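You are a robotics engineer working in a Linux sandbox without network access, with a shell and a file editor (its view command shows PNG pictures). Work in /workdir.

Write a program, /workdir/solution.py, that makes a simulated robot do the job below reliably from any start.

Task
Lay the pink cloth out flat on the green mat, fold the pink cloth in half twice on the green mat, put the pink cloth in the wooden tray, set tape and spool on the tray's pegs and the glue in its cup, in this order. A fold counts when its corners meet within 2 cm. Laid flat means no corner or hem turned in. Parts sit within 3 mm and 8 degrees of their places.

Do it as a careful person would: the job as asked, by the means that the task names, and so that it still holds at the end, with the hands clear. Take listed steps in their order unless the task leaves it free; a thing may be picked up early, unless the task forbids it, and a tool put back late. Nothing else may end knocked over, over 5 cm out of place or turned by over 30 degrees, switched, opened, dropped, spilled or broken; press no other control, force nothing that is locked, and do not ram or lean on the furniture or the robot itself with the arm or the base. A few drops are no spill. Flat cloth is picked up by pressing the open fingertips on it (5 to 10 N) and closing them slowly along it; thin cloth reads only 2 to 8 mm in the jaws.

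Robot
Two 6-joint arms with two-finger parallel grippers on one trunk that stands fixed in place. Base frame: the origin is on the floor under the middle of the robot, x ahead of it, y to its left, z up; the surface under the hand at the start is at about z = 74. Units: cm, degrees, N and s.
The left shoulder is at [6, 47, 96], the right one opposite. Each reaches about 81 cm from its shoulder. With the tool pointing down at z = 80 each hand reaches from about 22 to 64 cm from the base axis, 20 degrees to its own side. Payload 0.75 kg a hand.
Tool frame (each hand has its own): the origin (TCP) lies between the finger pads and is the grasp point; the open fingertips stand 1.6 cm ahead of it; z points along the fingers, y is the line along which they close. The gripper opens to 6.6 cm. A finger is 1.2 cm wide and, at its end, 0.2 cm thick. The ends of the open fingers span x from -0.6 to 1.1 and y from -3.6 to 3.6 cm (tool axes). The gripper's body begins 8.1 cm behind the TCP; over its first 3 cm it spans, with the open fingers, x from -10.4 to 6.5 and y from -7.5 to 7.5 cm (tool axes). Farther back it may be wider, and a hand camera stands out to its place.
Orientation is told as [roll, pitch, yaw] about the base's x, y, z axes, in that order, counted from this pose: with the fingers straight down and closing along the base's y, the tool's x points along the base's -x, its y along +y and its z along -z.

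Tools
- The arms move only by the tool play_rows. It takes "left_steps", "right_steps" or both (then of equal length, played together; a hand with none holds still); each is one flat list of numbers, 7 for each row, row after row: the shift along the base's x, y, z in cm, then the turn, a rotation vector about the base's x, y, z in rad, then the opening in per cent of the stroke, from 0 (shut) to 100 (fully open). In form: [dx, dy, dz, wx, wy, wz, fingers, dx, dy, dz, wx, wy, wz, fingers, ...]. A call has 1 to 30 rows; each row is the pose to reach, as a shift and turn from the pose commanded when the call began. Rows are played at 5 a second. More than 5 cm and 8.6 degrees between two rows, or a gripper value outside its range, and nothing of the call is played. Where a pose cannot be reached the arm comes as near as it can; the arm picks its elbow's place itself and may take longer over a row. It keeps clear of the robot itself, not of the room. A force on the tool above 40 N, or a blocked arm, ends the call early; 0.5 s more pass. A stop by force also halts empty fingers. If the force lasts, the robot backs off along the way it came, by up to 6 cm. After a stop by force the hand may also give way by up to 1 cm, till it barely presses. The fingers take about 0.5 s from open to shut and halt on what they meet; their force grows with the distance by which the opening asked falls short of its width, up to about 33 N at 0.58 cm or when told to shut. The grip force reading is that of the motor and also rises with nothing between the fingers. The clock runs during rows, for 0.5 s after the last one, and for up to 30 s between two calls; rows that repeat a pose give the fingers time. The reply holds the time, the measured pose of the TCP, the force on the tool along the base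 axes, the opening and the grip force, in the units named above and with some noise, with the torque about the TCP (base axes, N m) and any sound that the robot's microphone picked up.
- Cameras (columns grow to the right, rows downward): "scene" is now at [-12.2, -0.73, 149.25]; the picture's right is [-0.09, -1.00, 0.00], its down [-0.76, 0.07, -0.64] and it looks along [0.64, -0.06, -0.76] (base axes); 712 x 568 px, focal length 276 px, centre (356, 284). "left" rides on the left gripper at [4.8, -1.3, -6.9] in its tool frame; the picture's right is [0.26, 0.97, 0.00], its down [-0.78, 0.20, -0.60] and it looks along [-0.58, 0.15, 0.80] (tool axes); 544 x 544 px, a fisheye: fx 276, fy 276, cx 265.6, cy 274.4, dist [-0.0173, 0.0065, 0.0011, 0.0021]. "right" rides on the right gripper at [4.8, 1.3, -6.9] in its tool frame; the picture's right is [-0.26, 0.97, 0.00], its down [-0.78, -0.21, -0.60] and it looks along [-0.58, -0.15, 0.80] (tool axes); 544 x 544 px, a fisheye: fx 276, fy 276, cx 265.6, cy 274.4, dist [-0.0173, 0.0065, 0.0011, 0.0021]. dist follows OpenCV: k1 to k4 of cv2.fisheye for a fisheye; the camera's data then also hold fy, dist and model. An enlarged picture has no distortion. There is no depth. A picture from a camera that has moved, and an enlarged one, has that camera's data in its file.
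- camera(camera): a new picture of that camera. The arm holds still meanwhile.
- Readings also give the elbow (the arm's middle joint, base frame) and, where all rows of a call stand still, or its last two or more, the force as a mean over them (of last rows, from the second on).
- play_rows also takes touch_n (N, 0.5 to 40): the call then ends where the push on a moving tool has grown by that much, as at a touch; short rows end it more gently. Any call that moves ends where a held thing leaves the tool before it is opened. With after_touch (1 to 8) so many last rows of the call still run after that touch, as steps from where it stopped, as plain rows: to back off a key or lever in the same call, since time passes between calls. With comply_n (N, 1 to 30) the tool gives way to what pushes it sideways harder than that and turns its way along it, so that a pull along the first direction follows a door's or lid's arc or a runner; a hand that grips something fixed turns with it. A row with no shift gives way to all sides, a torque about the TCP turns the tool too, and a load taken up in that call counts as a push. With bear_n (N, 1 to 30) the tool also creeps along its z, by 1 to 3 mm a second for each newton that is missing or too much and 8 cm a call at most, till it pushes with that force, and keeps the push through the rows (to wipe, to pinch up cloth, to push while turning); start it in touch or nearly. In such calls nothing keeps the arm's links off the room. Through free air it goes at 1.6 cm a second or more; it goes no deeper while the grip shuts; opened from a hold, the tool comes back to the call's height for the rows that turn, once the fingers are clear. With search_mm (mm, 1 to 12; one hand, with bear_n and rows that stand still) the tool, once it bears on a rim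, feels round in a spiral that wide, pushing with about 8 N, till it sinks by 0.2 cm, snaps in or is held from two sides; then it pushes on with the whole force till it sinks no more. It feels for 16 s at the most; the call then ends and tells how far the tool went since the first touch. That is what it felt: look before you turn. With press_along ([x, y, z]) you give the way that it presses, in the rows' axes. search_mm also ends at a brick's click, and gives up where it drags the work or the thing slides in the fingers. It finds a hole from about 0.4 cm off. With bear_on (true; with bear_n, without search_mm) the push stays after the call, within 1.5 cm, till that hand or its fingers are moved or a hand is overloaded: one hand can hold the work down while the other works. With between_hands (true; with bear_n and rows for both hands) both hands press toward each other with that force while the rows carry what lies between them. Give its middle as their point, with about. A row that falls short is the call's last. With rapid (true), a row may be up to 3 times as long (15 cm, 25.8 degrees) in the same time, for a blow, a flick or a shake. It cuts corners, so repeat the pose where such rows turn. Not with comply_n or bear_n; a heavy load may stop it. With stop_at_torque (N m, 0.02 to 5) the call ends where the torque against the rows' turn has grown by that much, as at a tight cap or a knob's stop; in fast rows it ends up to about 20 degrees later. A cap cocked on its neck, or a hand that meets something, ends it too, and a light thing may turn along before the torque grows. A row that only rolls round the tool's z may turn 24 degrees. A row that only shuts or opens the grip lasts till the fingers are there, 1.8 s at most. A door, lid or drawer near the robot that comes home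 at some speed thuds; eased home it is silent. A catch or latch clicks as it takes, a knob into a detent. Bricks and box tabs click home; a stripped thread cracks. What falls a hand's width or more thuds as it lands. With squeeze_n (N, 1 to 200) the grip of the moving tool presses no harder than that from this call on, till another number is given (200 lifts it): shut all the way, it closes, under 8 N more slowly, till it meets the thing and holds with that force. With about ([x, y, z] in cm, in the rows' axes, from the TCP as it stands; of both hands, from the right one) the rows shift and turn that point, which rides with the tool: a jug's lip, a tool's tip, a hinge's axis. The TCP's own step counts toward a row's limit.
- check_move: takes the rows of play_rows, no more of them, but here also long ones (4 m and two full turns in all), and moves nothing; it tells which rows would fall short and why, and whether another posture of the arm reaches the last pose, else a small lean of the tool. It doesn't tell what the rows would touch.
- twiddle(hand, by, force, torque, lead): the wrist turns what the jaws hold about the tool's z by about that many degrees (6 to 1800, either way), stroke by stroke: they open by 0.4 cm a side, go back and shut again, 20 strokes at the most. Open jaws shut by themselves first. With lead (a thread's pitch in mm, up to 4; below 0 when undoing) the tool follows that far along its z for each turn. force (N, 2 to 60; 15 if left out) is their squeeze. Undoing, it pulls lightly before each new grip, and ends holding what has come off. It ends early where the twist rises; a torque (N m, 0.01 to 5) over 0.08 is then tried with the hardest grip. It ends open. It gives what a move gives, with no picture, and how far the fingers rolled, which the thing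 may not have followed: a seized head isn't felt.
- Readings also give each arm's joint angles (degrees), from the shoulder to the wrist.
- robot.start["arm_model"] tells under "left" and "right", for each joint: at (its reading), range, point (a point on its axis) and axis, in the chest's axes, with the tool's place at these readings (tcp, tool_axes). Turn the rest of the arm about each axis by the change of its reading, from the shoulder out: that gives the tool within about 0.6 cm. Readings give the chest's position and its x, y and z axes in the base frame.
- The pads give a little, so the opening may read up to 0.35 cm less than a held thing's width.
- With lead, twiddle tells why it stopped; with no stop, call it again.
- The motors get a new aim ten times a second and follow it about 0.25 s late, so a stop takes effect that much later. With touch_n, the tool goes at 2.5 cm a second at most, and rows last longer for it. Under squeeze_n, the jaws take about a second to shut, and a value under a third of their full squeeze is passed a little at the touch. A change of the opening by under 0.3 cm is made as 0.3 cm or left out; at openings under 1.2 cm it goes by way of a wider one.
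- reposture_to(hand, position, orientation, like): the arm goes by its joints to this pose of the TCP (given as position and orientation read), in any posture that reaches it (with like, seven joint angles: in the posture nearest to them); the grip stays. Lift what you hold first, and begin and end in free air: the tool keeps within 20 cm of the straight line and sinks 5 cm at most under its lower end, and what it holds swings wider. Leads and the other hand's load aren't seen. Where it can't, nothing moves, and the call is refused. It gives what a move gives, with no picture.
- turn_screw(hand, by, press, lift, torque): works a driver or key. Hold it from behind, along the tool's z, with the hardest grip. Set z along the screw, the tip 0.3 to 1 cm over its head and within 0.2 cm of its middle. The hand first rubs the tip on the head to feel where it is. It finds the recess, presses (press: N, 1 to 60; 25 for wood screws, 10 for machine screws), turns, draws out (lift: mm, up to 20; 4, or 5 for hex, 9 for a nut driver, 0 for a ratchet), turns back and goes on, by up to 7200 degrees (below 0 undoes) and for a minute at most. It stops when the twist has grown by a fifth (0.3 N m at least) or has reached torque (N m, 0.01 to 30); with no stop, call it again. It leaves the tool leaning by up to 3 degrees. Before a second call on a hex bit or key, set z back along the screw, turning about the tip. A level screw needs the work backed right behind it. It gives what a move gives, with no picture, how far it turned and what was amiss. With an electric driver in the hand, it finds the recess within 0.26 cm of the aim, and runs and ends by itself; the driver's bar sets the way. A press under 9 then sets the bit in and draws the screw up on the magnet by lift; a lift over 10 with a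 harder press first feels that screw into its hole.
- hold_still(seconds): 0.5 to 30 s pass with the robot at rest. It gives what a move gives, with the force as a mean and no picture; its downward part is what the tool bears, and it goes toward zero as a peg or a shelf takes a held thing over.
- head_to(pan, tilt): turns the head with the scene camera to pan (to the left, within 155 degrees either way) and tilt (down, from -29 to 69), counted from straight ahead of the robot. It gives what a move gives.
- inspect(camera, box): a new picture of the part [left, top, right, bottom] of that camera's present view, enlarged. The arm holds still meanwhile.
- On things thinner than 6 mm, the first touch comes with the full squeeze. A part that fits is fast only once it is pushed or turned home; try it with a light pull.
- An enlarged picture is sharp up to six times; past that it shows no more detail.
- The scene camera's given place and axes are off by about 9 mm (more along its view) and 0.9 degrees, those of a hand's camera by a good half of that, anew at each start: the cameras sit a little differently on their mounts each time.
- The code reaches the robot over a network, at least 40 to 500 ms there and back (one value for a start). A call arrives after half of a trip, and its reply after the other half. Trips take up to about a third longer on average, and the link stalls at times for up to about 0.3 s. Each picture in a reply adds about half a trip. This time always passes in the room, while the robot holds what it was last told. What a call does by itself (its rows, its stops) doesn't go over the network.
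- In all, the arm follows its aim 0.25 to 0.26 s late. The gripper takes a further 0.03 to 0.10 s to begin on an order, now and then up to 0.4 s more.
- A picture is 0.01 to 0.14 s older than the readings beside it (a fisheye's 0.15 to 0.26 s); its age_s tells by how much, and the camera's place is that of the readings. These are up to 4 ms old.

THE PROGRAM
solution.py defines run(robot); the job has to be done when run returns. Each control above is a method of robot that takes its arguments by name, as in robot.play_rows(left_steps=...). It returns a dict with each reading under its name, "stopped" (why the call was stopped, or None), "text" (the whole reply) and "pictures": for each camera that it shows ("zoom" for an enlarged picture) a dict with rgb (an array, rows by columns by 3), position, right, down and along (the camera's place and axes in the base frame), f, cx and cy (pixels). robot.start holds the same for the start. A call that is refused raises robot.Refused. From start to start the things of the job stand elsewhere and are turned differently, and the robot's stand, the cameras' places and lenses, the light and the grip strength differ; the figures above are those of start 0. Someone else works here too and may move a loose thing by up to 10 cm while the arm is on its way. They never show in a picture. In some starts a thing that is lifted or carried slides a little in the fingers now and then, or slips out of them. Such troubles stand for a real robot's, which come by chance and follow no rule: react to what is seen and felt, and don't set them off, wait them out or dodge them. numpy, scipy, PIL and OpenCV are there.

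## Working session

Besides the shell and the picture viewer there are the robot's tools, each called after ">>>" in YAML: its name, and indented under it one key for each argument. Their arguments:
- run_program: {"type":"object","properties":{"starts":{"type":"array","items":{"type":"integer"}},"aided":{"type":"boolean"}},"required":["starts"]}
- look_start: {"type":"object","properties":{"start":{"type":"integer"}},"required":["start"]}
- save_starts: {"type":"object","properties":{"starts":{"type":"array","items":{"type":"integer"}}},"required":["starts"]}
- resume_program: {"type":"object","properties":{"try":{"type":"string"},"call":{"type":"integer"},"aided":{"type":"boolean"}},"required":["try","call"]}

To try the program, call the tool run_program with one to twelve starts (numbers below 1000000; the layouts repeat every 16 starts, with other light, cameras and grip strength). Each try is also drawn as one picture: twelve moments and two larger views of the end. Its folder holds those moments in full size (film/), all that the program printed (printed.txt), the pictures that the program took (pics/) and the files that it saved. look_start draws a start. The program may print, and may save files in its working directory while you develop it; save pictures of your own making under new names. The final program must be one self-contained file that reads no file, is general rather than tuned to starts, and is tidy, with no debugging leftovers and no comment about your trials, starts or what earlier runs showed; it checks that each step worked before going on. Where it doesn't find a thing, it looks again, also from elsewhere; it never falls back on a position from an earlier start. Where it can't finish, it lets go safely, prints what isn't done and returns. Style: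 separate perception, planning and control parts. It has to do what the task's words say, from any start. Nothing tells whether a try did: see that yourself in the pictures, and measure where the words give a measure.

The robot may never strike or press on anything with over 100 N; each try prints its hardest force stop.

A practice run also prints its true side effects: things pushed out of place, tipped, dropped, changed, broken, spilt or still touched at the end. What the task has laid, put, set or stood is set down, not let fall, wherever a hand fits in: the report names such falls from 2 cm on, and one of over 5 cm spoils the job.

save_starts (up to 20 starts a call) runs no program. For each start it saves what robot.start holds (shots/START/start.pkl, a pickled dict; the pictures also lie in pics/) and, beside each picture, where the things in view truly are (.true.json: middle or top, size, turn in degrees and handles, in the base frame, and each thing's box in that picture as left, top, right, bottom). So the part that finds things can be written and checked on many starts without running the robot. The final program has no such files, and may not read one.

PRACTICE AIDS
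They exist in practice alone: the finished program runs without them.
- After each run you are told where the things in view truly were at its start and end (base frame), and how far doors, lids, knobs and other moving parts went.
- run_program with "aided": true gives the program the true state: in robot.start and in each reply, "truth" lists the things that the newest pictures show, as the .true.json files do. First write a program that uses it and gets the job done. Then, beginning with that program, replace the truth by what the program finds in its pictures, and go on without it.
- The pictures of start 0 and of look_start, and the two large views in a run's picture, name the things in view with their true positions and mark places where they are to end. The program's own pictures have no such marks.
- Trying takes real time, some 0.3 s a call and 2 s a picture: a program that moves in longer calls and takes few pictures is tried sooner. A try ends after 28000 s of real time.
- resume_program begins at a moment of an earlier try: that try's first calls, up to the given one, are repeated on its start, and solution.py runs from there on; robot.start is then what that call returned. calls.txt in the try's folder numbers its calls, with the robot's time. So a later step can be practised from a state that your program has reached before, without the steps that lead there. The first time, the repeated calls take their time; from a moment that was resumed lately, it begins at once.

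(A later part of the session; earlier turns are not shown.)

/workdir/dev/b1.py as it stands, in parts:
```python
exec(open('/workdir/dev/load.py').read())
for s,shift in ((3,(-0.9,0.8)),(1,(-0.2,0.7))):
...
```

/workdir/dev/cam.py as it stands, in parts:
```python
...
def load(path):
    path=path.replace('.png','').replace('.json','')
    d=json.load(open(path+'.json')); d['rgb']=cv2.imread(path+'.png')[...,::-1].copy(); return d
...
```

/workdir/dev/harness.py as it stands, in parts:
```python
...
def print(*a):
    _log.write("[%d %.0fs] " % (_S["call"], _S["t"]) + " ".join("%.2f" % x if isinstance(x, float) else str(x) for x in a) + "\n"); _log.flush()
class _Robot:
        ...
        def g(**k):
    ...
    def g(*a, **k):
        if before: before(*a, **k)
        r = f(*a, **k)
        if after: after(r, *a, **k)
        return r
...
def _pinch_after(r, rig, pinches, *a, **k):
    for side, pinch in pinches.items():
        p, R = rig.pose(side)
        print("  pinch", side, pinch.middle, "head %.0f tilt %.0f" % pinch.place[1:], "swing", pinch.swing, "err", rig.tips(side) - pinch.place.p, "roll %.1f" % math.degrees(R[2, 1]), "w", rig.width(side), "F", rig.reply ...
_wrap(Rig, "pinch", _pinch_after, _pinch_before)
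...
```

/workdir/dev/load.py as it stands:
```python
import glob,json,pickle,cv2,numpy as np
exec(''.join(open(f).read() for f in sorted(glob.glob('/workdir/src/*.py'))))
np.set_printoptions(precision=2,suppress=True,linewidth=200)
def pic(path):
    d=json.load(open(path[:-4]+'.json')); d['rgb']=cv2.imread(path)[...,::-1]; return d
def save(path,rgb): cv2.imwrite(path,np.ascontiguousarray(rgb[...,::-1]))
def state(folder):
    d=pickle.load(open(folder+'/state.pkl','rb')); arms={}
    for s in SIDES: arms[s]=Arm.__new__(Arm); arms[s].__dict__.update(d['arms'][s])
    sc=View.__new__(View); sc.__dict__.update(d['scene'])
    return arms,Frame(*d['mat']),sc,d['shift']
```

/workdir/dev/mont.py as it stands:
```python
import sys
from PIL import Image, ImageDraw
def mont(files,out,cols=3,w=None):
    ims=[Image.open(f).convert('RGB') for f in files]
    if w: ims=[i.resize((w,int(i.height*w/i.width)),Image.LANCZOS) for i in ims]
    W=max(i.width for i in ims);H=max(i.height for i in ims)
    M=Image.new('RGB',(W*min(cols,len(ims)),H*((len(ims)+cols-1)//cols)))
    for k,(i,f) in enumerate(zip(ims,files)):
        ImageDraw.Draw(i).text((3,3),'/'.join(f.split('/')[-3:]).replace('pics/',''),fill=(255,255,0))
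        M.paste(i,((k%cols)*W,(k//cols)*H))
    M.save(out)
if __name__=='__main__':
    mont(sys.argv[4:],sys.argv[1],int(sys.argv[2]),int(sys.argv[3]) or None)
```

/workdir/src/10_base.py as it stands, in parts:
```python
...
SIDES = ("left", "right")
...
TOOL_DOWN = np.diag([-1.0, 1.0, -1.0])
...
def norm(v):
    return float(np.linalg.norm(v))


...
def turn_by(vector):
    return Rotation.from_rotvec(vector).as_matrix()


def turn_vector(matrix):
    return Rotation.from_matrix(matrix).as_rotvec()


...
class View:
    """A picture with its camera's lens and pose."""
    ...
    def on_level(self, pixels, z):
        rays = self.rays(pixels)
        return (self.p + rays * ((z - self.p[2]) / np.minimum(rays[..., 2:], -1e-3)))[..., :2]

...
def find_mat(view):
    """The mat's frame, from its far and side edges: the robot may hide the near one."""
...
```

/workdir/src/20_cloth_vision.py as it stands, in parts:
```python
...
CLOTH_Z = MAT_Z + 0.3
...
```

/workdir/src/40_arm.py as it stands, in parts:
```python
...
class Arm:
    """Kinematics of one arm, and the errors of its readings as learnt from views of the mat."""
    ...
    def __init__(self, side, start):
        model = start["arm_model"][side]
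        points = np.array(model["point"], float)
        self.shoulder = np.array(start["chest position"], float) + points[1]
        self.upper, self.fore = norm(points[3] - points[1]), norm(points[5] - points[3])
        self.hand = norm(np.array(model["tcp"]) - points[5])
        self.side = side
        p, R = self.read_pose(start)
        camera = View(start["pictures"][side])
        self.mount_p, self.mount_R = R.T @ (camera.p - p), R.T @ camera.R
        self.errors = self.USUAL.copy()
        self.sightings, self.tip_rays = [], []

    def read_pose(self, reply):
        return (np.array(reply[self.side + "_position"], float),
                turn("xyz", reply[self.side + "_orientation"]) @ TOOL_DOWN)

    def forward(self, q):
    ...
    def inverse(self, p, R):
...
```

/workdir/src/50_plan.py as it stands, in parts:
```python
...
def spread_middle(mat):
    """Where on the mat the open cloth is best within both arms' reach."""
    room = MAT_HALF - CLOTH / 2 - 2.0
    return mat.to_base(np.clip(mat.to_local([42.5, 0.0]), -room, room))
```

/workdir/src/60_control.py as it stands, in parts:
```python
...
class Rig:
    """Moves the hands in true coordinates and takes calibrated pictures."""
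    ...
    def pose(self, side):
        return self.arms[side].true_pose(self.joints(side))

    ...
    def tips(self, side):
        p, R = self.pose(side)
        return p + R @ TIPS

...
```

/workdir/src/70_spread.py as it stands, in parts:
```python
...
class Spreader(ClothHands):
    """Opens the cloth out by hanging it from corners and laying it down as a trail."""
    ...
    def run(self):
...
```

```bash
cd /workdir; cat > dev/mock.py <<'E'
exec(open('/workdir/dev/load.py').read())
class Mock:
    """Perfect arms and a flat polygon for cloth."""
    class Refused(Exception): pass
    def __init__(s, n):
        s.start=pickle.load(open(f'/workdir/shots/{n}/start.pkl','rb')); s.arms={h:Arm(h,s.start) for h in SIDES}
        s.pose={h:s.arms[h].read_pose(s.start) for h in SIDES}; s.w={h:6.6 for h in SIDES}; s.t=0; s.poly=None; s.worst={}; s.taut=29
    def reply(s):
        r={'stopped':None,'t':s.t,'text':''}
        for h in SIDES:
            p,R=s.pose[h]; r[h+'_position']=p; r[h+'_orientation']=Rotation.from_matrix(R@TOOL_DOWN).as_euler('xyz',degrees=True); r[h+'_width']=max(s.w[h],0.2); r[h+'_wrist_force']=[0,0,0]
        return r
    def hold_still(s,seconds): return s.reply()
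    def play_rows(s,left_steps=None,right_steps=None,bear_n=None,press_along=None,**k):
        for h,rows in (('left',left_steps),('right',right_steps)):
            if rows is None: continue
            rows=np.reshape(rows,(-1,7)); assert len(rows)<=30; p0,R0=s.pose[h]; a=s.arms[h]
            for r in rows:
                p,R=p0+r[:3],turn_by(r[3:6])@R0; assert norm(p-s.pose[h][0])<=5 and norm(turn_vector(R@s.pose[h][1].T))<=np.radians(8.6) and 0<=r[6]<=100
                q=a.inverse(p,R); miss=norm(a.forward(q)[0]-p); q=np.degrees(q)
                if miss>0.5 or abs(q[4])>120 or q[4]<3 or abs(q[3])>100 or q[1]<-20 or q[1]>100: s.worst[(h,*np.round(p/5)*5)]=(round(miss,1),q.round())
                s.pose[h]=(p,R); s.w[h]=r[6]*.066
            if press_along is not None and press_along[1]:
                d=norm(s.pose['left'][0]-s.pose['right'][0]); s.pose[h]=(s.pose[h][0]+np.array(press_along)*np.clip(s.taut-d,0,4.5),s.pose[h][1])
        s.t+=len(rows)*.2+.7
        return s.reply()
    def render(s,d):
        v=View(d); h,w=v.rgb.shape[:2]; g=v.on_level(np.mgrid[:w,:h].T,CLOTH_Z)
        m=cv2.fillPoly(np.zeros((1200,2000),np.uint8),[((np.array(s.poly)+[0,100])*10).round().astype(int)[:,::-1]],1)
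        m=cv2.remap(m,(g[...,1]*10+1000).astype(np.float32),(g[...,0]*10).astype(np.float32),0)
        return dict(d,rgb=np.where(m[...,None]>0,[240,120,150],[90,90,90]).astype(np.uint8))
    def camera(s,camera):
        d=dict(s.start['pictures'][camera])
        if camera!='scene':
            a=s.arms[camera]; p,R=s.pose[camera]; C=R@a.mount_R; d.update(position=p+R@a.mount_p,right=C[:,0],down=C[:,1],along=C[:,2])
        return {'pictures':{camera:s.render(d)}}
    def inspect(s,camera,box): return {'pictures':{'zoom':s.camera(camera)['pictures'][camera]}}
def mock_rig(n):
    m=Mock(n); rig=Rig(m); rig.mat=find_mat(rig.scene); return m,rig
def square(c,h=17.5,hy=None): return [[c[0]+i*h,c[1]+j*(hy or h)] for i,j in ((1,1),(-1,1),(-1,-1),(1,-1))]
E
cat > dev/m1.py <<'E'
exec(open('/workdir/dev/mock.py').read())
for n in (0,1):
    m,rig=mock_rig(n); w=Spreader(rig); m.poly=[[36,39],[40,30],[38,22],[52,26],[58,35],[50,44]]
    look=w.look; seq=[m.poly,[[62,20],[36,8],[38,-2],[31,-9],[46,-5]],[[63,14],[30,12],[36,-15],[63,-15]],square((46,0),16,17),square((46,0),16,17),square(spread_middle(rig.mat))]
    def f():
        m.poly=seq.pop(0); o=look(); print('look',round(o.area),round(m.t),[rig.tips(s) for s in SIDES],m.worst); m.worst={}; return o
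    w.look=f; w.run(); print('done',m.t,spread_middle(rig.mat))
E
python3 dev/m1.py
```

```text
look 304 3 [array([ 32.3 ,  43.42, 102.05]), array([ 32.6 , -43.24, 102.04])] {}Traceback (most recent call last):
  File "/workdir/dev/m1.py", line 7, in <module>
    w.look=f; w.run(); print('done',m.t,spread_middle(rig.mat))
              ~~~~~^^
  File "<string>", line 1006, in run
  File "<string>", line 1040, in lies_flat_or_take_up
  File "<string>", line 1018, in take_one_of
  File "<string>", line 950, in take
  File "<string>", line 930, in confirm
  File "<string>", line 834, in look_closely
  File "<string>", line 775, in follow
  File "<string>", line 798, in play
  File "<string>", line 25, in play_rows
TypeError: object of type 'NoneType' has no len()
```

```bash
cd /workdir; sed -i 's/s.t+=len(rows)\*.2+.7/s.t+=len(left_steps or right_steps)\/7*.2+.7/' dev/mock.py; python3 dev/m1.py; ls src
```

```text
look 304 3 [array([ 32.3 ,  43.42, 102.05]), array([ 32.6 , -43.24, 102.04])] {}
look 320 25 [array([62.25, 20.46, 76.99]), array([ 32.6 , -43.24, 102.04])] {}
look 863 65 [array([64.17, 13.66, 74.93]), array([ 64.54, -15.25,  75.63])] {}
look 1110 97 [array([64.42, 19.26, 75.66]), array([64.13, -9.25, 74.86])] {}
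look 1110 106 [array([ 32.01,  43.06, 102.45]), array([ 32.41, -42.83, 103.13])] {}
look 1248 141 [array([ 33.07,  42.9 , 103.34]), array([ 32.44, -43.4 , 102.86])] {}
done 140.80000000000004 [46.6  -7.45]
look 302 3 [array([ 32.32,  43.53, 102.05]), array([ 32.6 , -43.24, 102.04])] {}
look 318 25 [array([62.25, 20.46, 76.99]), array([ 32.6 , -43.24, 102.04])] {}
look 859 65 [array([63.94, 13.66, 74.94]), array([ 64.76, -15.26,  75.63])] {}
look 1108 97 [array([64.19, 19.25, 75.66]), array([64.36, -9.24, 74.85])] {}
look 1108 105 [array([ 32.01,  43.06, 102.45]), array([ 32.41, -42.83, 103.14])] {}
look 1246 139 [array([ 33.06,  42.86, 103.23]), array([ 33.09, -42.85, 103.18])] {}
done 139.40000000000003 [42.53 -1.64]
10_base.py
20_cloth_vision.py
40_arm.py
50_plan.py
60_control.py
70_spread.py
```

>>> run_program:
  starts: [0,1,2,3,4,5,6,7]
  aided: true

```text
start 0: the program ran to its end; ended at 304 s after 103 calls; force stops 0; side effects: kit cloth is still touched; picture: runs/008_start0/film.png
truly, at the start (base frame, cm): pink cloth middle [48.3, 33.6, 76.1], its own corners [[37.5, 38.9, 75.9], [41.9, 29.7, 75.0], [42.6, 21.3, 76.7], [56.2, 37.4, 74.1]], 23% lying open; green mat top [49.0, -10.0, 74.2], turned -90.0 degrees; wooden tray top [56.0, -47.0, 74.5], turned -90.0 degrees; narrow green tape roll middle [29.1, -37.7, 74.8], turned 178.0 degrees; copper wire spool middle [29.8, -47.5, 76.0], turned -67.0 degrees; small white glue bottle middle [42.5, -64.5, 78.7], turned -23.0 degrees; wooden tray middle [51.5, -47.0, 75.7], turned -90.0 degrees
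truly, at the end (base frame, cm): pink cloth middle [53.5, 9.4, 76.0], its own corners [[51.0, 7.3, 74.4], [46.2, -5.7, 77.6], [51.5, 15.7, 74.1], [60.3, 15.5, 74.2]], 29% lying open; green mat top [49.0, -10.0, 74.2], turned -90.0 degrees; wooden tray top [56.0, -47.0, 74.5], turned -90.0 degrees; narrow green tape roll middle [29.1, -37.7, 74.8], turned 178.0 degrees; copper wire spool middle [29.8, -47.5, 76.0], turned -67.0 degrees; small white glue bottle middle [42.5, -64.5, 78.7], turned -23.0 degrees; wooden tray middle [51.5, -47.0, 75.7], turned -90.0 degrees
EXC y_from_both()
    ~~~~~~~~~~~~~~~~~~^^
  File "solution.py", line 1156, in g
    if before: before(*a, **k)
               ~~~~~~^^^^^^^^^
  File "<string>", line 11, in _time_limit
SystemError: time

start 1: the program ran to its end; ended at 312 s after 98 calls; force stops 0; side effects: kit cloth is still touched; picture: runs/008_start1/film.png
truly, at the start (base frame, cm): pink cloth middle [45.9, 35.7, 76.7], its own corners [[35.0, 41.4, 74.1], [40.2, 32.4, 77.1], [40.0, 25.0, 74.1], [53.9, 41.6, 74.1]], 23% lying open; green mat top [44.0, -5.0, 74.2], turned -90.0 degrees; wooden tray top [51.0, -42.0, 74.5], turned -90.0 degrees; narrow green tape roll middle [24.0, -33.5, 74.8], turned -177.0 degrees; copper wire spool middle [24.8, -43.6, 76.0], turned -179.0 degrees; small white glue bottle middle [25.1, -55.1, 78.7], turned 149.0 degrees; wooden tray middle [46.5, -42.0, 75.7], turned -90.0 degrees
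truly, at the end (base frame, cm): pink cloth middle [42.4, 2.6, 85.0], its own corners [[44.4, 12.2, 91.5], [38.4, -7.2, 94.7], [42.2, -6.1, 74.3], [37.5, 7.0, 74.5]], 12% lying open; green mat top [44.0, -5.0, 74.2], turned -90.0 degrees; wooden tray top [51.0, -42.0, 74.5], turned -90.0 degrees; narrow green tape roll middle [24.0, -33.5, 74.8], turned -177.0 degrees; copper wire spool middle [24.8, -43.6, 76.0], turned -179.0 degrees; small white glue bottle middle [25.1, -55.1, 78.7], turned 149.0 degrees; wooden tray middle [46.5, -42.0, 75.7], turned -90.0 degrees
EXC y_from_both()
    ~~~~~~~~~~~~~~~~~~^^
  File "solution.py", line 1156, in g
    if before: before(*a, **k)
               ~~~~~~^^^^^^^^^
  File "<string>", line 11, in _time_limit
SystemError: time

start 2: the program ran to its end; ended at 303 s after 104 calls; force stops 0; side effects: kit cloth is still touched; picture: runs/008_start2/film.png
truly, at the start (base frame, cm): pink cloth middle [48.4, 31.3, 76.6], its own corners [[42.0, 41.1, 74.6], [41.3, 31.9, 75.2], [39.2, 21.7, 75.8], [56.8, 34.5, 74.1]], 26% lying open; green mat top [49.0, -10.0, 74.2], turned -90.0 degrees; wooden tray top [56.0, -47.0, 74.5], turned -90.0 degrees; narrow green tape roll middle [30.1, -37.9, 74.8], turned 178.0 degrees; copper wire spool middle [27.9, -45.9, 76.0], turned -173.0 degrees; small white glue bottle middle [29.2, -61.4, 78.7], turned -124.0 degrees; wooden tray middle [51.5, -47.0, 75.7], turned -90.0 degrees
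truly, at the end (base frame, cm): pink cloth middle [55.5, -1.2, 75.9], its own corners [[64.8, -14.7, 75.9], [45.9, -7.9, 75.8], [50.0, 8.4, 74.4], [64.4, 10.3, 74.6]], 27% lying open; green mat top [49.0, -10.0, 74.2], turned -90.0 degrees; wooden tray top [56.0, -47.0, 74.5], turned -90.0 degrees; narrow green tape roll middle [30.1, -37.9, 74.8], turned 178.0 degrees; copper wire spool middle [27.9, -45.9, 76.0], turned -173.0 degrees; wooden tray middle [51.5, -47.0, 75.7], turned -90.0 degrees
EXC y_from_both()
    ~~~~~~~~~~~~~~~~~~^^
  File "solution.py", line 1156, in g
    if before: before(*a, **k)
               ~~~~~~^^^^^^^^^
  File "<string>", line 11, in _time_limit
SystemError: time

start 3: the program ran to its end; ended at 335 s after 123 calls; force stops 0; side effects: kit cloth is still touched; picture: runs/008_start3/film.png
truly, at the start (base frame, cm): pink cloth middle [55.5, 30.5, 76.4], its own corners [[46.3, 37.8, 74.1], [49.5, 27.9, 76.2], [46.9, 21.9, 74.4], [62.0, 33.1, 77.7]], 19% lying open; green mat top [49.0, -10.0, 74.2], turned -90.0 degrees; wooden tray top [56.0, -47.0, 74.5], turned -90.0 degrees; narrow green tape roll middle [28.9, -39.4, 74.8], turned -175.0 degrees; copper wire spool middle [28.7, -46.6, 76.0], turned 172.0 degrees; small white glue bottle middle [39.8, -63.7, 78.7], turned 152.0 degrees; wooden tray middle [51.5, -47.0, 75.7], turned -90.0 degrees
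truly, at the end (base frame, cm): pink cloth middle [44.6, -5.4, 74.7], its own corners [[57.4, 11.6, 76.4], [59.8, -21.8, 75.0], [28.7, -23.7, 74.9], [27.9, 11.3, 74.9]], 81% lying open; green mat top [49.0, -10.0, 74.2], turned -90.0 degrees; wooden tray top [56.0, -47.0, 74.5], turned -90.0 degrees; narrow green tape roll middle [28.9, -39.4, 74.8], turned -175.0 degrees; copper wire spool middle [28.7, -46.6, 76.0], turned 172.0 degrees; small white glue bottle middle [39.8, -63.7, 78.7], turned 152.0 degrees; wooden tray middle [51.5, -47.0, 75.7], turned -90.0 degrees
EXC y_from_both()
    ~~~~~~~~~~~~~~~~~~^^
  File "solution.py", line 1156, in g
    if before: before(*a, **k)
               ~~~~~~^^^^^^^^^
  File "<string>", line 11, in _time_limit
SystemError: time

start 4: the program ran to its end; ended at 309 s after 104 calls; force stops 0; side effects: kit cloth is still touched; picture: runs/008_start4/film.png
truly, at the start (base frame, cm): pink cloth middle [44.1, 36.0, 76.5], its own corners [[38.2, 45.6, 74.2], [38.7, 35.5, 74.1], [34.3, 26.9, 74.1], [50.5, 38.9, 74.0]], 27% lying open; green mat top [44.0, -5.0, 74.2], turned -90.0 degrees; wooden tray top [51.0, -42.0, 74.5], turned -90.0 degrees; narrow green tape roll middle [25.0, -32.5, 74.8], turned -180.0 degrees; copper wire spool middle [23.3, -39.9, 76.0], turned 179.0 degrees; small white glue bottle middle [24.5, -50.5, 78.7], turned 43.0 degrees; wooden tray middle [46.5, -42.0, 75.7], turned -90.0 degrees
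truly, at the end (base frame, cm): pink cloth middle [43.5, -22.5, 85.9], its own corners [[46.8, -32.3, 79.4], [33.4, -17.2, 75.5], [45.1, -22.8, 74.8], [42.8, -26.3, 106.5]], 14% lying open; green mat top [44.0, -5.0, 74.2], turned -90.0 degrees; wooden tray top [51.0, -42.0, 74.5], turned -90.0 degrees; narrow green tape roll middle [25.0, -32.5, 74.8], turned -180.0 degrees; copper wire spool middle [23.3, -39.9, 76.0], turned 179.0 degrees; small white glue bottle middle [24.5, -50.5, 78.7], turned 43.0 degrees; wooden tray middle [46.5, -42.0, 75.7], turned -90.0 degrees
EXC y_from_both()
    ~~~~~~~~~~~~~~~~~~^^
  File "solution.py", line 1156, in g
    if before: before(*a, **k)
               ~~~~~~^^^^^^^^^
  File "<string>", line 11, in _time_limit
SystemError: time

start 5: the program ran to its end; ended at 310 s after 111 calls; force stops 0; side effects: kit cloth is still touched; picture: runs/008_start5/film.png
truly, at the start (base frame, cm): pink cloth middle [38.0, 35.4, 76.5], its own corners [[31.1, 45.6, 74.8], [32.3, 35.2, 76.5], [29.1, 24.3, 75.2], [49.7, 37.7, 74.1]], 27% lying open; green mat top [44.0, -5.0, 74.2], turned -90.0 degrees; wooden tray top [51.0, -42.0, 74.5], turned -90.0 degrees; narrow green tape roll middle [24.4, -36.3, 74.8], turned 173.0 degrees; copper wire spool middle [24.1, -59.1, 76.0], turned -120.0 degrees; small white glue bottle middle [24.8, -43.7, 78.7], turned 142.0 degrees; wooden tray middle [46.5, -42.0, 75.7], turned -90.0 degrees
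truly, at the end (base frame, cm): pink cloth middle [56.4, -0.5, 75.2], its own corners [[61.7, -13.0, 75.3], [66.3, 11.0, 75.7], [41.4, 10.5, 74.3], [45.1, -0.1, 74.4]], 41% lying open; green mat top [44.0, -5.0, 74.2], turned -90.0 degrees; wooden tray top [51.0, -42.0, 74.5], turned -90.0 degrees; narrow green tape roll middle [24.4, -36.3, 74.8], turned 173.0 degrees; small white glue bottle middle [24.8, -43.7, 78.7], turned 142.0 degrees
EXC y_from_both()
    ~~~~~~~~~~~~~~~~~~^^
  File "solution.py", line 1156, in g
    if before: before(*a, **k)
               ~~~~~~^^^^^^^^^
  File "<string>", line 11, in _time_limit
SystemError: time

start 6: the program ran to its end; ended at 311 s after 111 calls; force stops 0; side effects: kit cloth is still touched; picture: runs/008_start6/film.png
truly, at the start (base frame, cm): pink cloth middle [49.2, 29.6, 76.6], its own corners [[41.3, 37.7, 74.5], [43.7, 28.7, 74.2], [40.0, 22.9, 76.0], [56.9, 32.6, 74.1]], 23% lying open; green mat top [49.0, -10.0, 74.2], turned -90.0 degrees; wooden tray top [56.0, -47.0, 74.5], turned -90.0 degrees; narrow green tape roll middle [30.2, -39.7, 74.8], turned -180.0 degrees; copper wire spool middle [30.4, -46.4, 76.0], turned 176.0 degrees; small white glue bottle middle [28.7, -62.5, 78.7], turned 161.0 degrees; wooden tray middle [51.5, -47.0, 75.7], turned -90.0 degrees
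truly, at the end (base frame, cm): pink cloth middle [53.1, 2.1, 75.6], its own corners [[43.7, -16.5, 77.9], [58.8, -8.1, 74.4], [66.2, 17.6, 74.2], [39.2, 13.7, 77.1]], 47% lying open; green mat top [49.0, -10.0, 74.2], turned -90.0 degrees; wooden tray top [56.0, -47.0, 74.5], turned -90.0 degrees; narrow green tape roll middle [30.2, -39.7, 74.8], turned -180.0 degrees; copper wire spool middle [30.4, -46.4, 76.0], turned 176.0 degrees; small white glue bottle middle [28.7, -62.5, 78.7], turned 161.0 degrees; wooden tray middle [51.5, -47.0, 75.7], turned -90.0 degrees
EXC y_from_both()
    ~~~~~~~~~~~~~~~~~~^^
  File "solution.py", line 1156, in g
    if before: before(*a, **k)
               ~~~~~~^^^^^^^^^
  File "<string>", line 11, in _time_limit
SystemError: time

start 7: the program ran to its end; ended at 316 s after 108 calls; force stops 0; side effects: kit cloth is still touched; picture: runs/008_start7/film.png
truly, at the start (base frame, cm): pink cloth middle [47.5, 32.1, 76.5], its own corners [[36.7, 33.5, 74.3], [43.6, 27.7, 74.1], [43.6, 23.8, 74.6], [50.9, 37.3, 74.1]], 20% lying open; green mat top [49.0, -10.0, 74.2], turned -90.0 degrees; wooden tray top [56.0, -47.0, 74.5], turned -90.0 degrees; narrow green tape roll middle [29.9, -39.7, 74.8], turned -175.0 degrees; copper wire spool middle [30.6, -46.9, 76.0], turned 172.0 degrees; small white glue bottle middle [30.0, -54.9, 78.7], turned -167.0 degrees; wooden tray middle [51.5, -47.0, 75.7], turned -90.0 degrees
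truly, at the end (base frame, cm): pink cloth middle [57.0, -3.0, 75.8], its own corners [[63.0, 13.5, 74.2], [62.3, -14.3, 74.3], [49.8, -4.7, 74.5], [42.8, -2.5, 76.1]], 25% lying open; green mat top [49.0, -10.0, 74.2], turned -90.0 degrees; narrow green tape roll middle [29.9, -39.7, 74.8], turned -175.0 degrees; copper wire spool middle [30.6, -46.9, 76.0], turned 172.0 degrees
EXC y_from_both()
    ~~~~~~~~~~~~~~~~~~^^
  File "solution.py", line 1156, in g
    if before: before(*a, **k)
               ~~~~~~^^^^^^^^^
  File "<string>", line 11, in _time_limit
SystemError: time
```

```bash
cd /workdir; cut -c1-190 runs/008_start0/log.txt | head -70; python3 dev/mont.py /tmp/m.png 7 260 runs/008_start0/d*.jpg
```

```text
[15 21s] calibrated Frame(origin=array([47.6, -9.4]), yaw=0.0) [-1.4  0.6] [4, 4] {'left': 0.0, 'right': 0.0}
[17 26s]   look d001_scene.jpg cover 0.26 [[37.5, 38.9, 75.9], [41.9, 29.7, 75.0], [42.6, 21.3, 76.7], [56.2, 37.4, 74.1]] 0.23
[17 26s]   flat? False cover 0.262 sides [20.3 19.2 10.  17.6] diag [24.1 22.3] dents [1.1 4.7 0.  0. ] margin -31.3 hems []
[21 41s]   pinch left [41.  39.3] head -8 tilt 0 swing 0 err [-0.1 -0.1 -0.1] roll -0.0 w 0.42 F [-0.6, -0.9, 10.1]
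[22 43s]   take [('left', array([36.8, 39. ]), 101)] -> True [0.23, 6.61]
[22 43s] LAY_FROM_ONE ('left',) left
[26 56s]   look d003_scene.jpg cover 0.32 [[67.4, 21.0, 78.9], [54.8, 13.0, 74.3], [33.9, 2.2, 74.3], [43.4, 4.5, 75.2]] 0.31
[31 74s]   pinch right [37.1  3.5] head 8 tilt 6 swing 0 err [-0.6  0.9  0.2] roll 1.5 w 0.34 F [-1.0, -1.5, 9.3]
[32 75s]   take [('right', array([32.7,  2.6]), 84)] -> True [0.23, 0.23]
[32 75s] LAY_FROM_BOTH () right
[34 85s]    pull ['left'] span 30.2 [[7.4, -8.6, 6.1], [4.4, 6.4, 3.9]] [0.23, 0.23]
[35 89s]    pull ['right'] span 31.3 [[6.0, -7.4, 5.1], [8.7, 14.5, 9.2]] [0.23, 0.23]
[38 96s]   look d005_scene.jpg cover 0.25 [[68.7, 21.7, 76.6], [48.4, 11.0, 75.4], [67.6, -13.8, 77.9], [57.2, -1.5, 74.5]] 0.26
[43 117s]   pinch left [50.5  9.7] head -5 tilt 6 swing 0 err [0.3 0.4 0.1] roll -0.8 w 0.00 F [8.1, -6.4, 9.6]
[44 118s]   take [('left', array([47.7, 11.1]), 122)] -> False [0.0, 0.23]
[47 124s]   look d007_scene.jpg cover 0.29 [[69.6, 20.5, 76.8], [47.8, 9.1, 74.8], [68.1, -14.5, 76.8], [57.7, -2.4, 74.4]] 0.27
[51 141s]   pinch left [48.9  9.4] head 84 tilt -4 swing 90 err [0.7 0.3 0.1] roll -1.1 w 0.27 F [4.6, -2.1, 8.8]
[52 143s]   take [('left', array([46.7,  9.7]), 93)] -> True [0.27, 0.23]
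[52 143s] LAY_FROM_BOTH () left
[54 153s]    pull ['left'] span 24.4 [[9.6, -14.0, 10.1], [4.1, 6.2, 1.4]] [0.27, 0.23]
[55 157s]    pull ['right'] span 25.3 [[8.4, -11.7, 7.6], [8.1, 13.2, 8.6]] [0.27, 0.27]
[58 164s]   look d009_scene.jpg cover 0.33 [[47.1, -0.7, 74.3], [64.8, 11.1, 76.6], [68.4, -16.0, 76.1], [53.1, -11.2, 75.4]] 0.34
[64 190s]   pinch right [46.8  0.6] head 6 tilt 20 swing 20 err [0.1 0.5 0.2] roll 0.5 w 0.30 F [0.0, -2.3, 8.7]
[65 192s]   take [('right', array([43.3,  1.4]), 119)] -> True [0.27, 0.27]
[65 192s] LAY_FROM_BOTH () right
[67 202s]    pull ['left'] span 20.2 [[8.0, -9.2, 7.1], [-0.6, -1.1, -1.7]] [0.27, 0.27]
[68 206s]    pull ['right'] span 22.2 [[8.1, -8.8, 6.3], [8.8, 14.4, 8.1]] [0.27, 0.27]
[69 210s]    pull ['left'] span 24.6 [[8.3, -9.5, 7.1], [7.7, 12.0, 8.0]] [0.27, 0.27]
[70 213s]    pull ['right'] span 25.3 [[7.0, -9.9, 5.9], [8.4, 14.5, 8.9]] [0.27, 0.27]
[73 220s]   look d011_scene.jpg cover 0.36 [[67.0, -11.5, 77.8], [65.0, 17.2, 76.2], [49.8, 4.0, 74.3], [49.1, -6.5, 74.5]] 0.38
[79 240s]   pinch left [47.2  3.6] head -14 tilt 12 swing 0 err [ 0.2 -0.4  0.2] roll -0.4 w 0.27 F [4.7, -4.9, 9.5]
[80 241s]   take [('left', array([45.2,  4.1]), 159)] -> True [0.27, 0.27]
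[80 241s] LAY_FROM_BOTH () left
[82 250s]    pull ['left'] span 20.1 [[10.3, -13.8, 10.4], [0.2, 1.0, -2.9]] [0.27, 0.27]
[85 258s]   look d013_scene.jpg cover 0.23 [[67.1, -15.2, 77.7], [50.8, -4.4, 75.6], [57.8, 20.1, 74.1], [57.7, 3.8, 74.3]] 0.29
[89 267s]   look d014_scene.jpg cover 0.29 [[65.5, -14.5, 74.3], [50.8, -4.3, 75.5], [57.7, 20.3, 74.1], [57.9, 4.1, 74.3]] 0.32
[92 270s]   look d015_scene.jpg cover 0.28 [[65.5, -14.5, 74.3], [50.8, -4.3, 75.5], [57.7, 20.3, 74.1], [57.9, 4.1, 74.3]] 0.33
[95 273s]   look d016_scene.jpg cover 0.28 [[65.5, -14.5, 74.3], [50.8, -4.3, 75.5], [57.7, 20.3, 74.1], [57.9, 4.1, 74.3]] 0.33
[95 273s] LAY_FROM_ONE ('left',) left
[98 284s]   look d017_scene.jpg cover 0.32 [[52.1, 7.3, 76.5], [44.6, -6.8, 75.1], [51.5, 15.7, 74.1], [60.3, 15.6, 74.1]] 0.30
[102 302s]   pinch right [45.  -4.6] head 136 tilt 0 swing 90 err [0.3 0.3 0.2] roll -1.5 w 0.23 F [6.7, 6.8, 8.6]
[103 304s]   take [('right', array([43.6, -6.1]), 108)] -> True [0.27, 0.19]
[103 304s] Traceback (most recent call last):
  File "solution.py", line 1209, in run
    try: _run(_Robot(robot))
         ~~~~^^^^^^^^^^^^^^^
  File "solution.py", line 1120, in run
    rig=Rig(robot); rig.calibrate(); Spreader(rig).run()
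                                     ~~~~~~~~~~~~~~~~~^^
  File "solution.py", line 1003, in run
    self.lay_from_both()
    ~~~~~~~~~~~~~~~~~~^^
  File "solution.py", line 1156, in g
    if before: before(*a, **k)
               ~~~~~~^^^^^^^^^
  File "<string>", line 11, in _time_limit
SystemError: time

[103 304s] real time 1225
```

View /tmp/m.png

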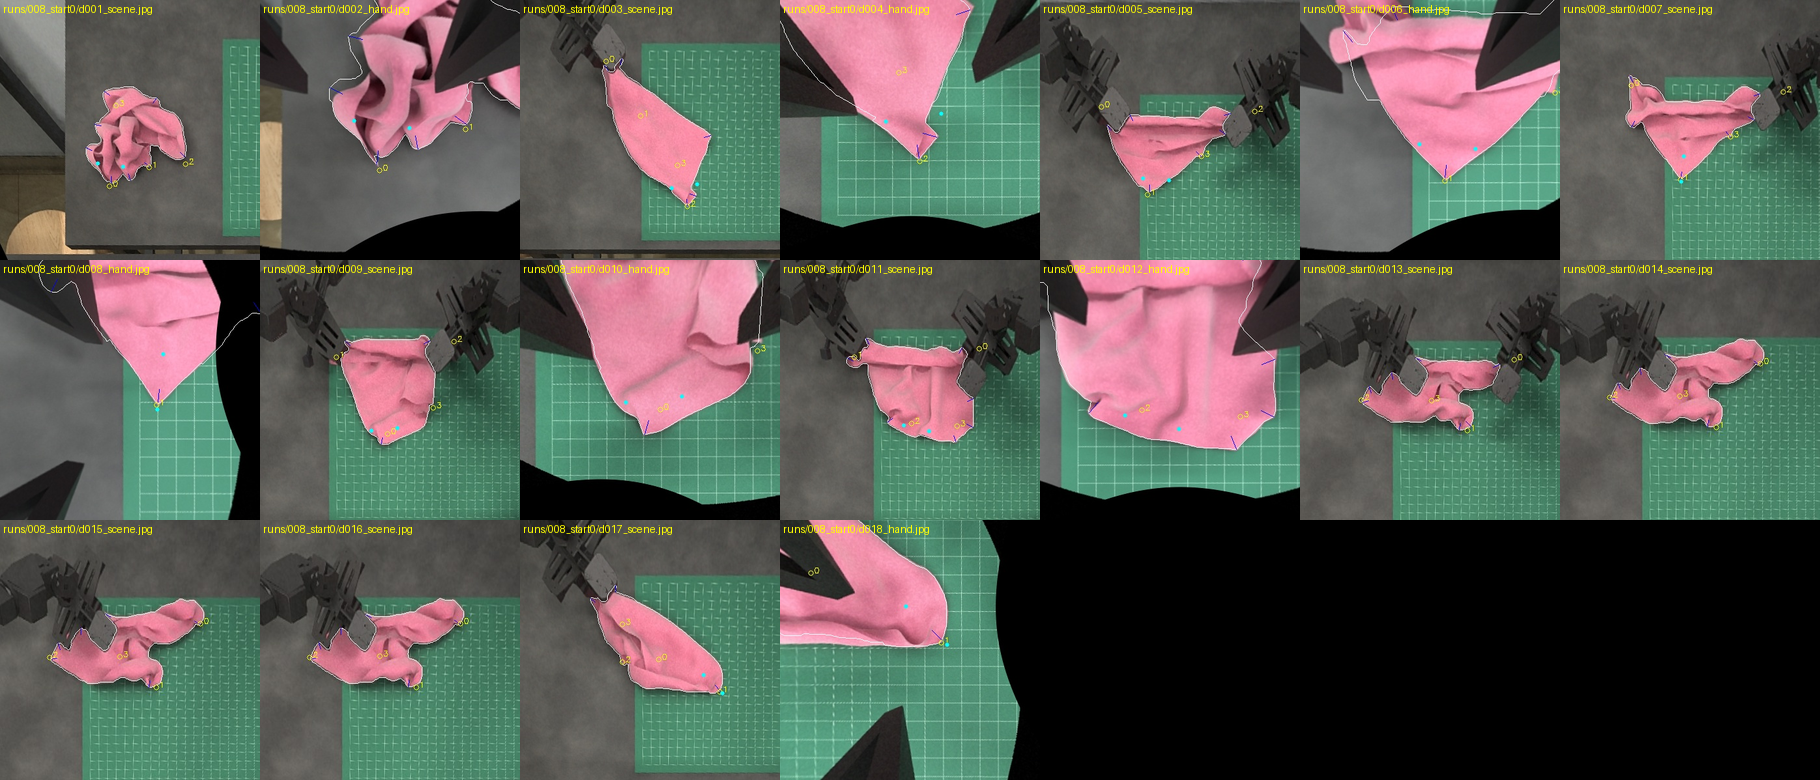

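View /workdir/runs/008_start0/film.png

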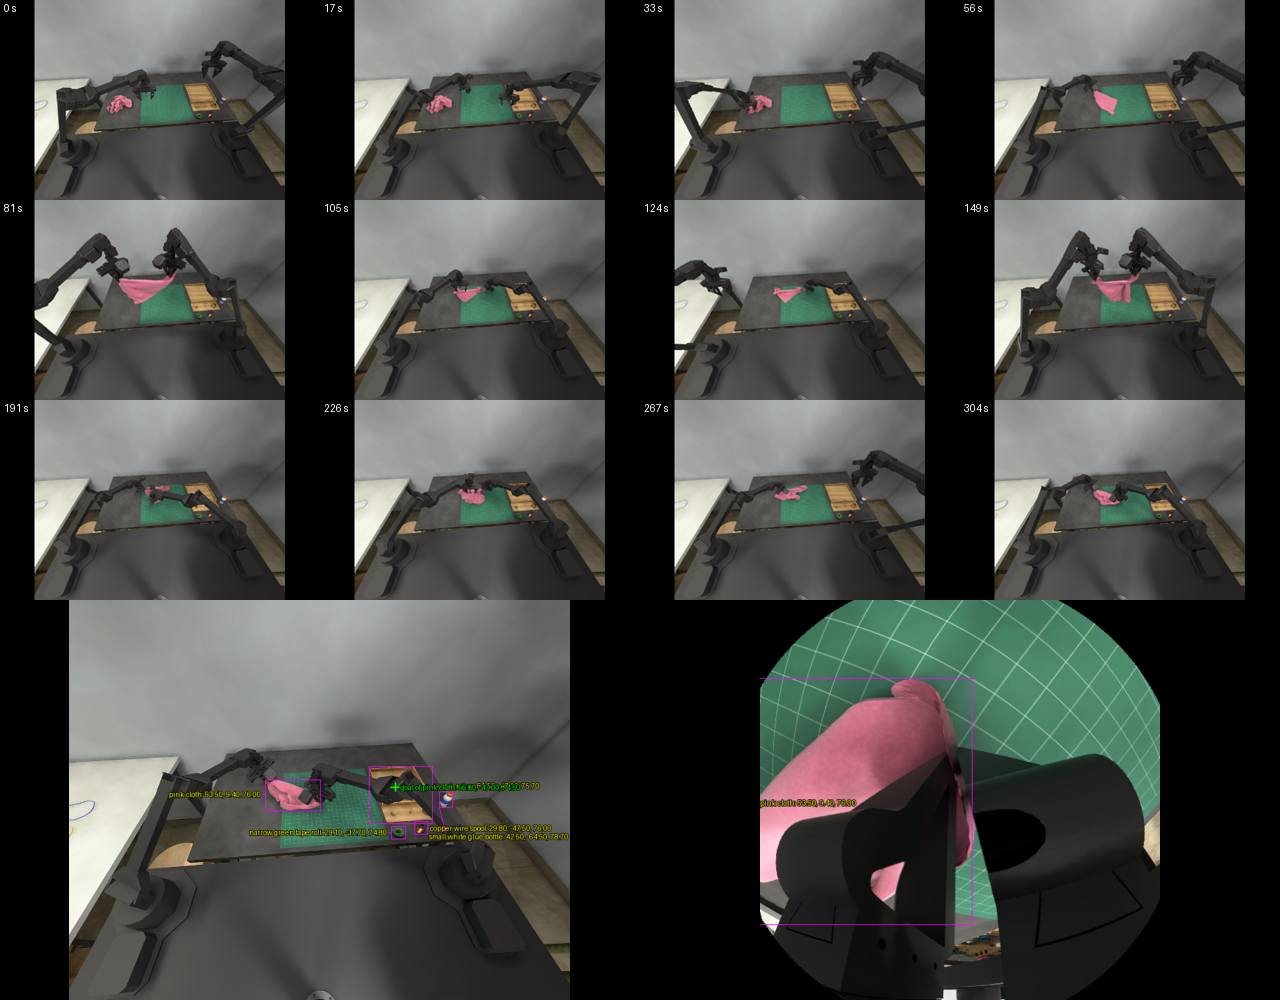

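```bash
cd /workdir; for s in 1 2 3 4 5 6 7; do ls runs/008_start$s/d*scene.jpg | head -9; done | xargs python3 dev/mont.py /tmp/m.png 9 210; for s in 1 2 3 4 5 6 7; do echo "== $s"; grep -E "pull|take|STOP|LAY|spreading" runs/008_start$s/log.txt | sed -E 's/.*pull \[.(.).*span ([0-9.]+).*/\1\2/; s/.*take \[\(.(.).*-> (.)[a-z]* (.*)/take-\1-\2/; s/.*LAY_([A-Z_]*).*/|\1/; s/.*STOP(.{50}).*/STOP\1/' | tr '\n' ' '; echo; done
```

```text
== 1
take-l-T |FROM_ONE take-r-T |FROM_BOTH l31.2 take-r-F take-r-T |FROM_BOTH l24.7 take-l-T |FROM_BOTH l19.0 STOP stopped in row 24 (right hand): the arm was block [74 207s] spreading: stopped in row 24 (right hand): the arm was blocked (hand on the other arm); the commanded pose is now the measured one |FROM_BOTH l18.2 STOP stopped in row 24 (right hand): the arm was block [78 225s] spreading: stopped in row 24 (right hand): the arm was blocked (hand on the other arm); the commanded pose is now the measured one |FROM_BOTH l18.1 STOP stopped in row 24 (right hand): the arm was block [82 242s] spreading: stopped in row 24 (right hand): the arm was blocked (hand on the other arm); the commanded pose is now the measured one |FROM_BOTH l18.4 STOP stopped in row 24 (right hand): the arm was block [86 260s] spreading: stopped in row 24 (right hand): the arm was blocked (hand on the other arm); the commanded pose is now the measured one |FROM_BOTH l18.5 STOP stopped in row 24 (right hand): the arm was block [90 277s] spreading: stopped in row 24 (right hand): the arm was blocked (hand on the other arm); the commanded pose is now the measured one |FROM_BOTH l18.5 STOP stopped in row 24 (right hand): the arm was block [94 295s] spreading: stopped in row 24 (right hand): the arm was blocked (hand on the other arm); the commanded pose is now the measured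 one |FROM_BOTH l18.6 STOP stopped in row 24 (right hand): the arm was block [98 312s] spreading: stopped in row 24 (right hand): the arm was blocked (hand on the other arm); the commanded pose is now the measured one 
== 2
take-l-T |FROM_ONE take-r-T |FROM_ONE take-l-T |FROM_BOTH l36.0 r38.2 l40.4 r41.5 |FROM_ONE take-r-T |FROM_BOTH l21.3 r23.2 take-r-T |FROM_BOTH l21.6 r21.6 take-l-T |FROM_BOTH l17.0 take-r-T 
== 3
take-l-T |FROM_ONE take-r-T |FROM_BOTH l19.6 |FROM_ONE take-l-T |FROM_BOTH l34.9 r36.8 take-r-T |FROM_BOTH l27.4 take-l-T |FROM_BOTH |FLAT l27.5 take-l-F take-l-T |FROM_BOTH |FLAT l27.4 take-l-T 
== 4
take-l-T |FROM_ONE take-r-T |FROM_BOTH l28.4 r29.5 take-r-T |FROM_BOTH l26.8 r28.5 take-l-F take-l-T |FROM_BOTH l24.4 r26.6 l28.0 STOP stopped in row 15 (left hand): the held thing lef [72 186s] spreading: stopped in row 15 (left hand): the held thing left the tool; the commanded pose is now the measured one |FROM_BOTH l29.3 r31.5 l33.9 r36.3 l38.7 r41.0 |FROM_ONE take-r-T |FROM_BOTH l44.3 r48.1 l51.9 [104 309s] spreading: the cloth slipped from a hand 
== 5
take-l-T |FROM_ONE take-r-T |FROM_BOTH l24.7 r24.5 |FROM_ONE take-l-T |FROM_BOTH l30.8 take-l-T |FROM_BOTH l24.1 take-r-T |FROM_BOTH l21.3 r23.1 take-l-T |FROM_BOTH l21.0 take-r-T 
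== 6
take-l-T |FROM_ONE take-r-T |FROM_ONE take-l-T |FROM_BOTH l27.5 r29.2 |FROM_ONE take-r-T |FROM_BOTH l33.9 take-l-T |FROM_BOTH l21.5 take-r-T |FROM_BOTH l23.5 take-l-T 
== 7
take-l-T |FROM_ONE take-r-T |FROM_BOTH l30.9 r32.6 |FROM_ONE take-l-F take-l-T |FROM_BOTH l26.7 r28.2 take-r-T |FROM_BOTH l20.4 take-l-T |FROM_BOTH l19.5 r21.7 l23.9 r25.1 take-r-T 
```

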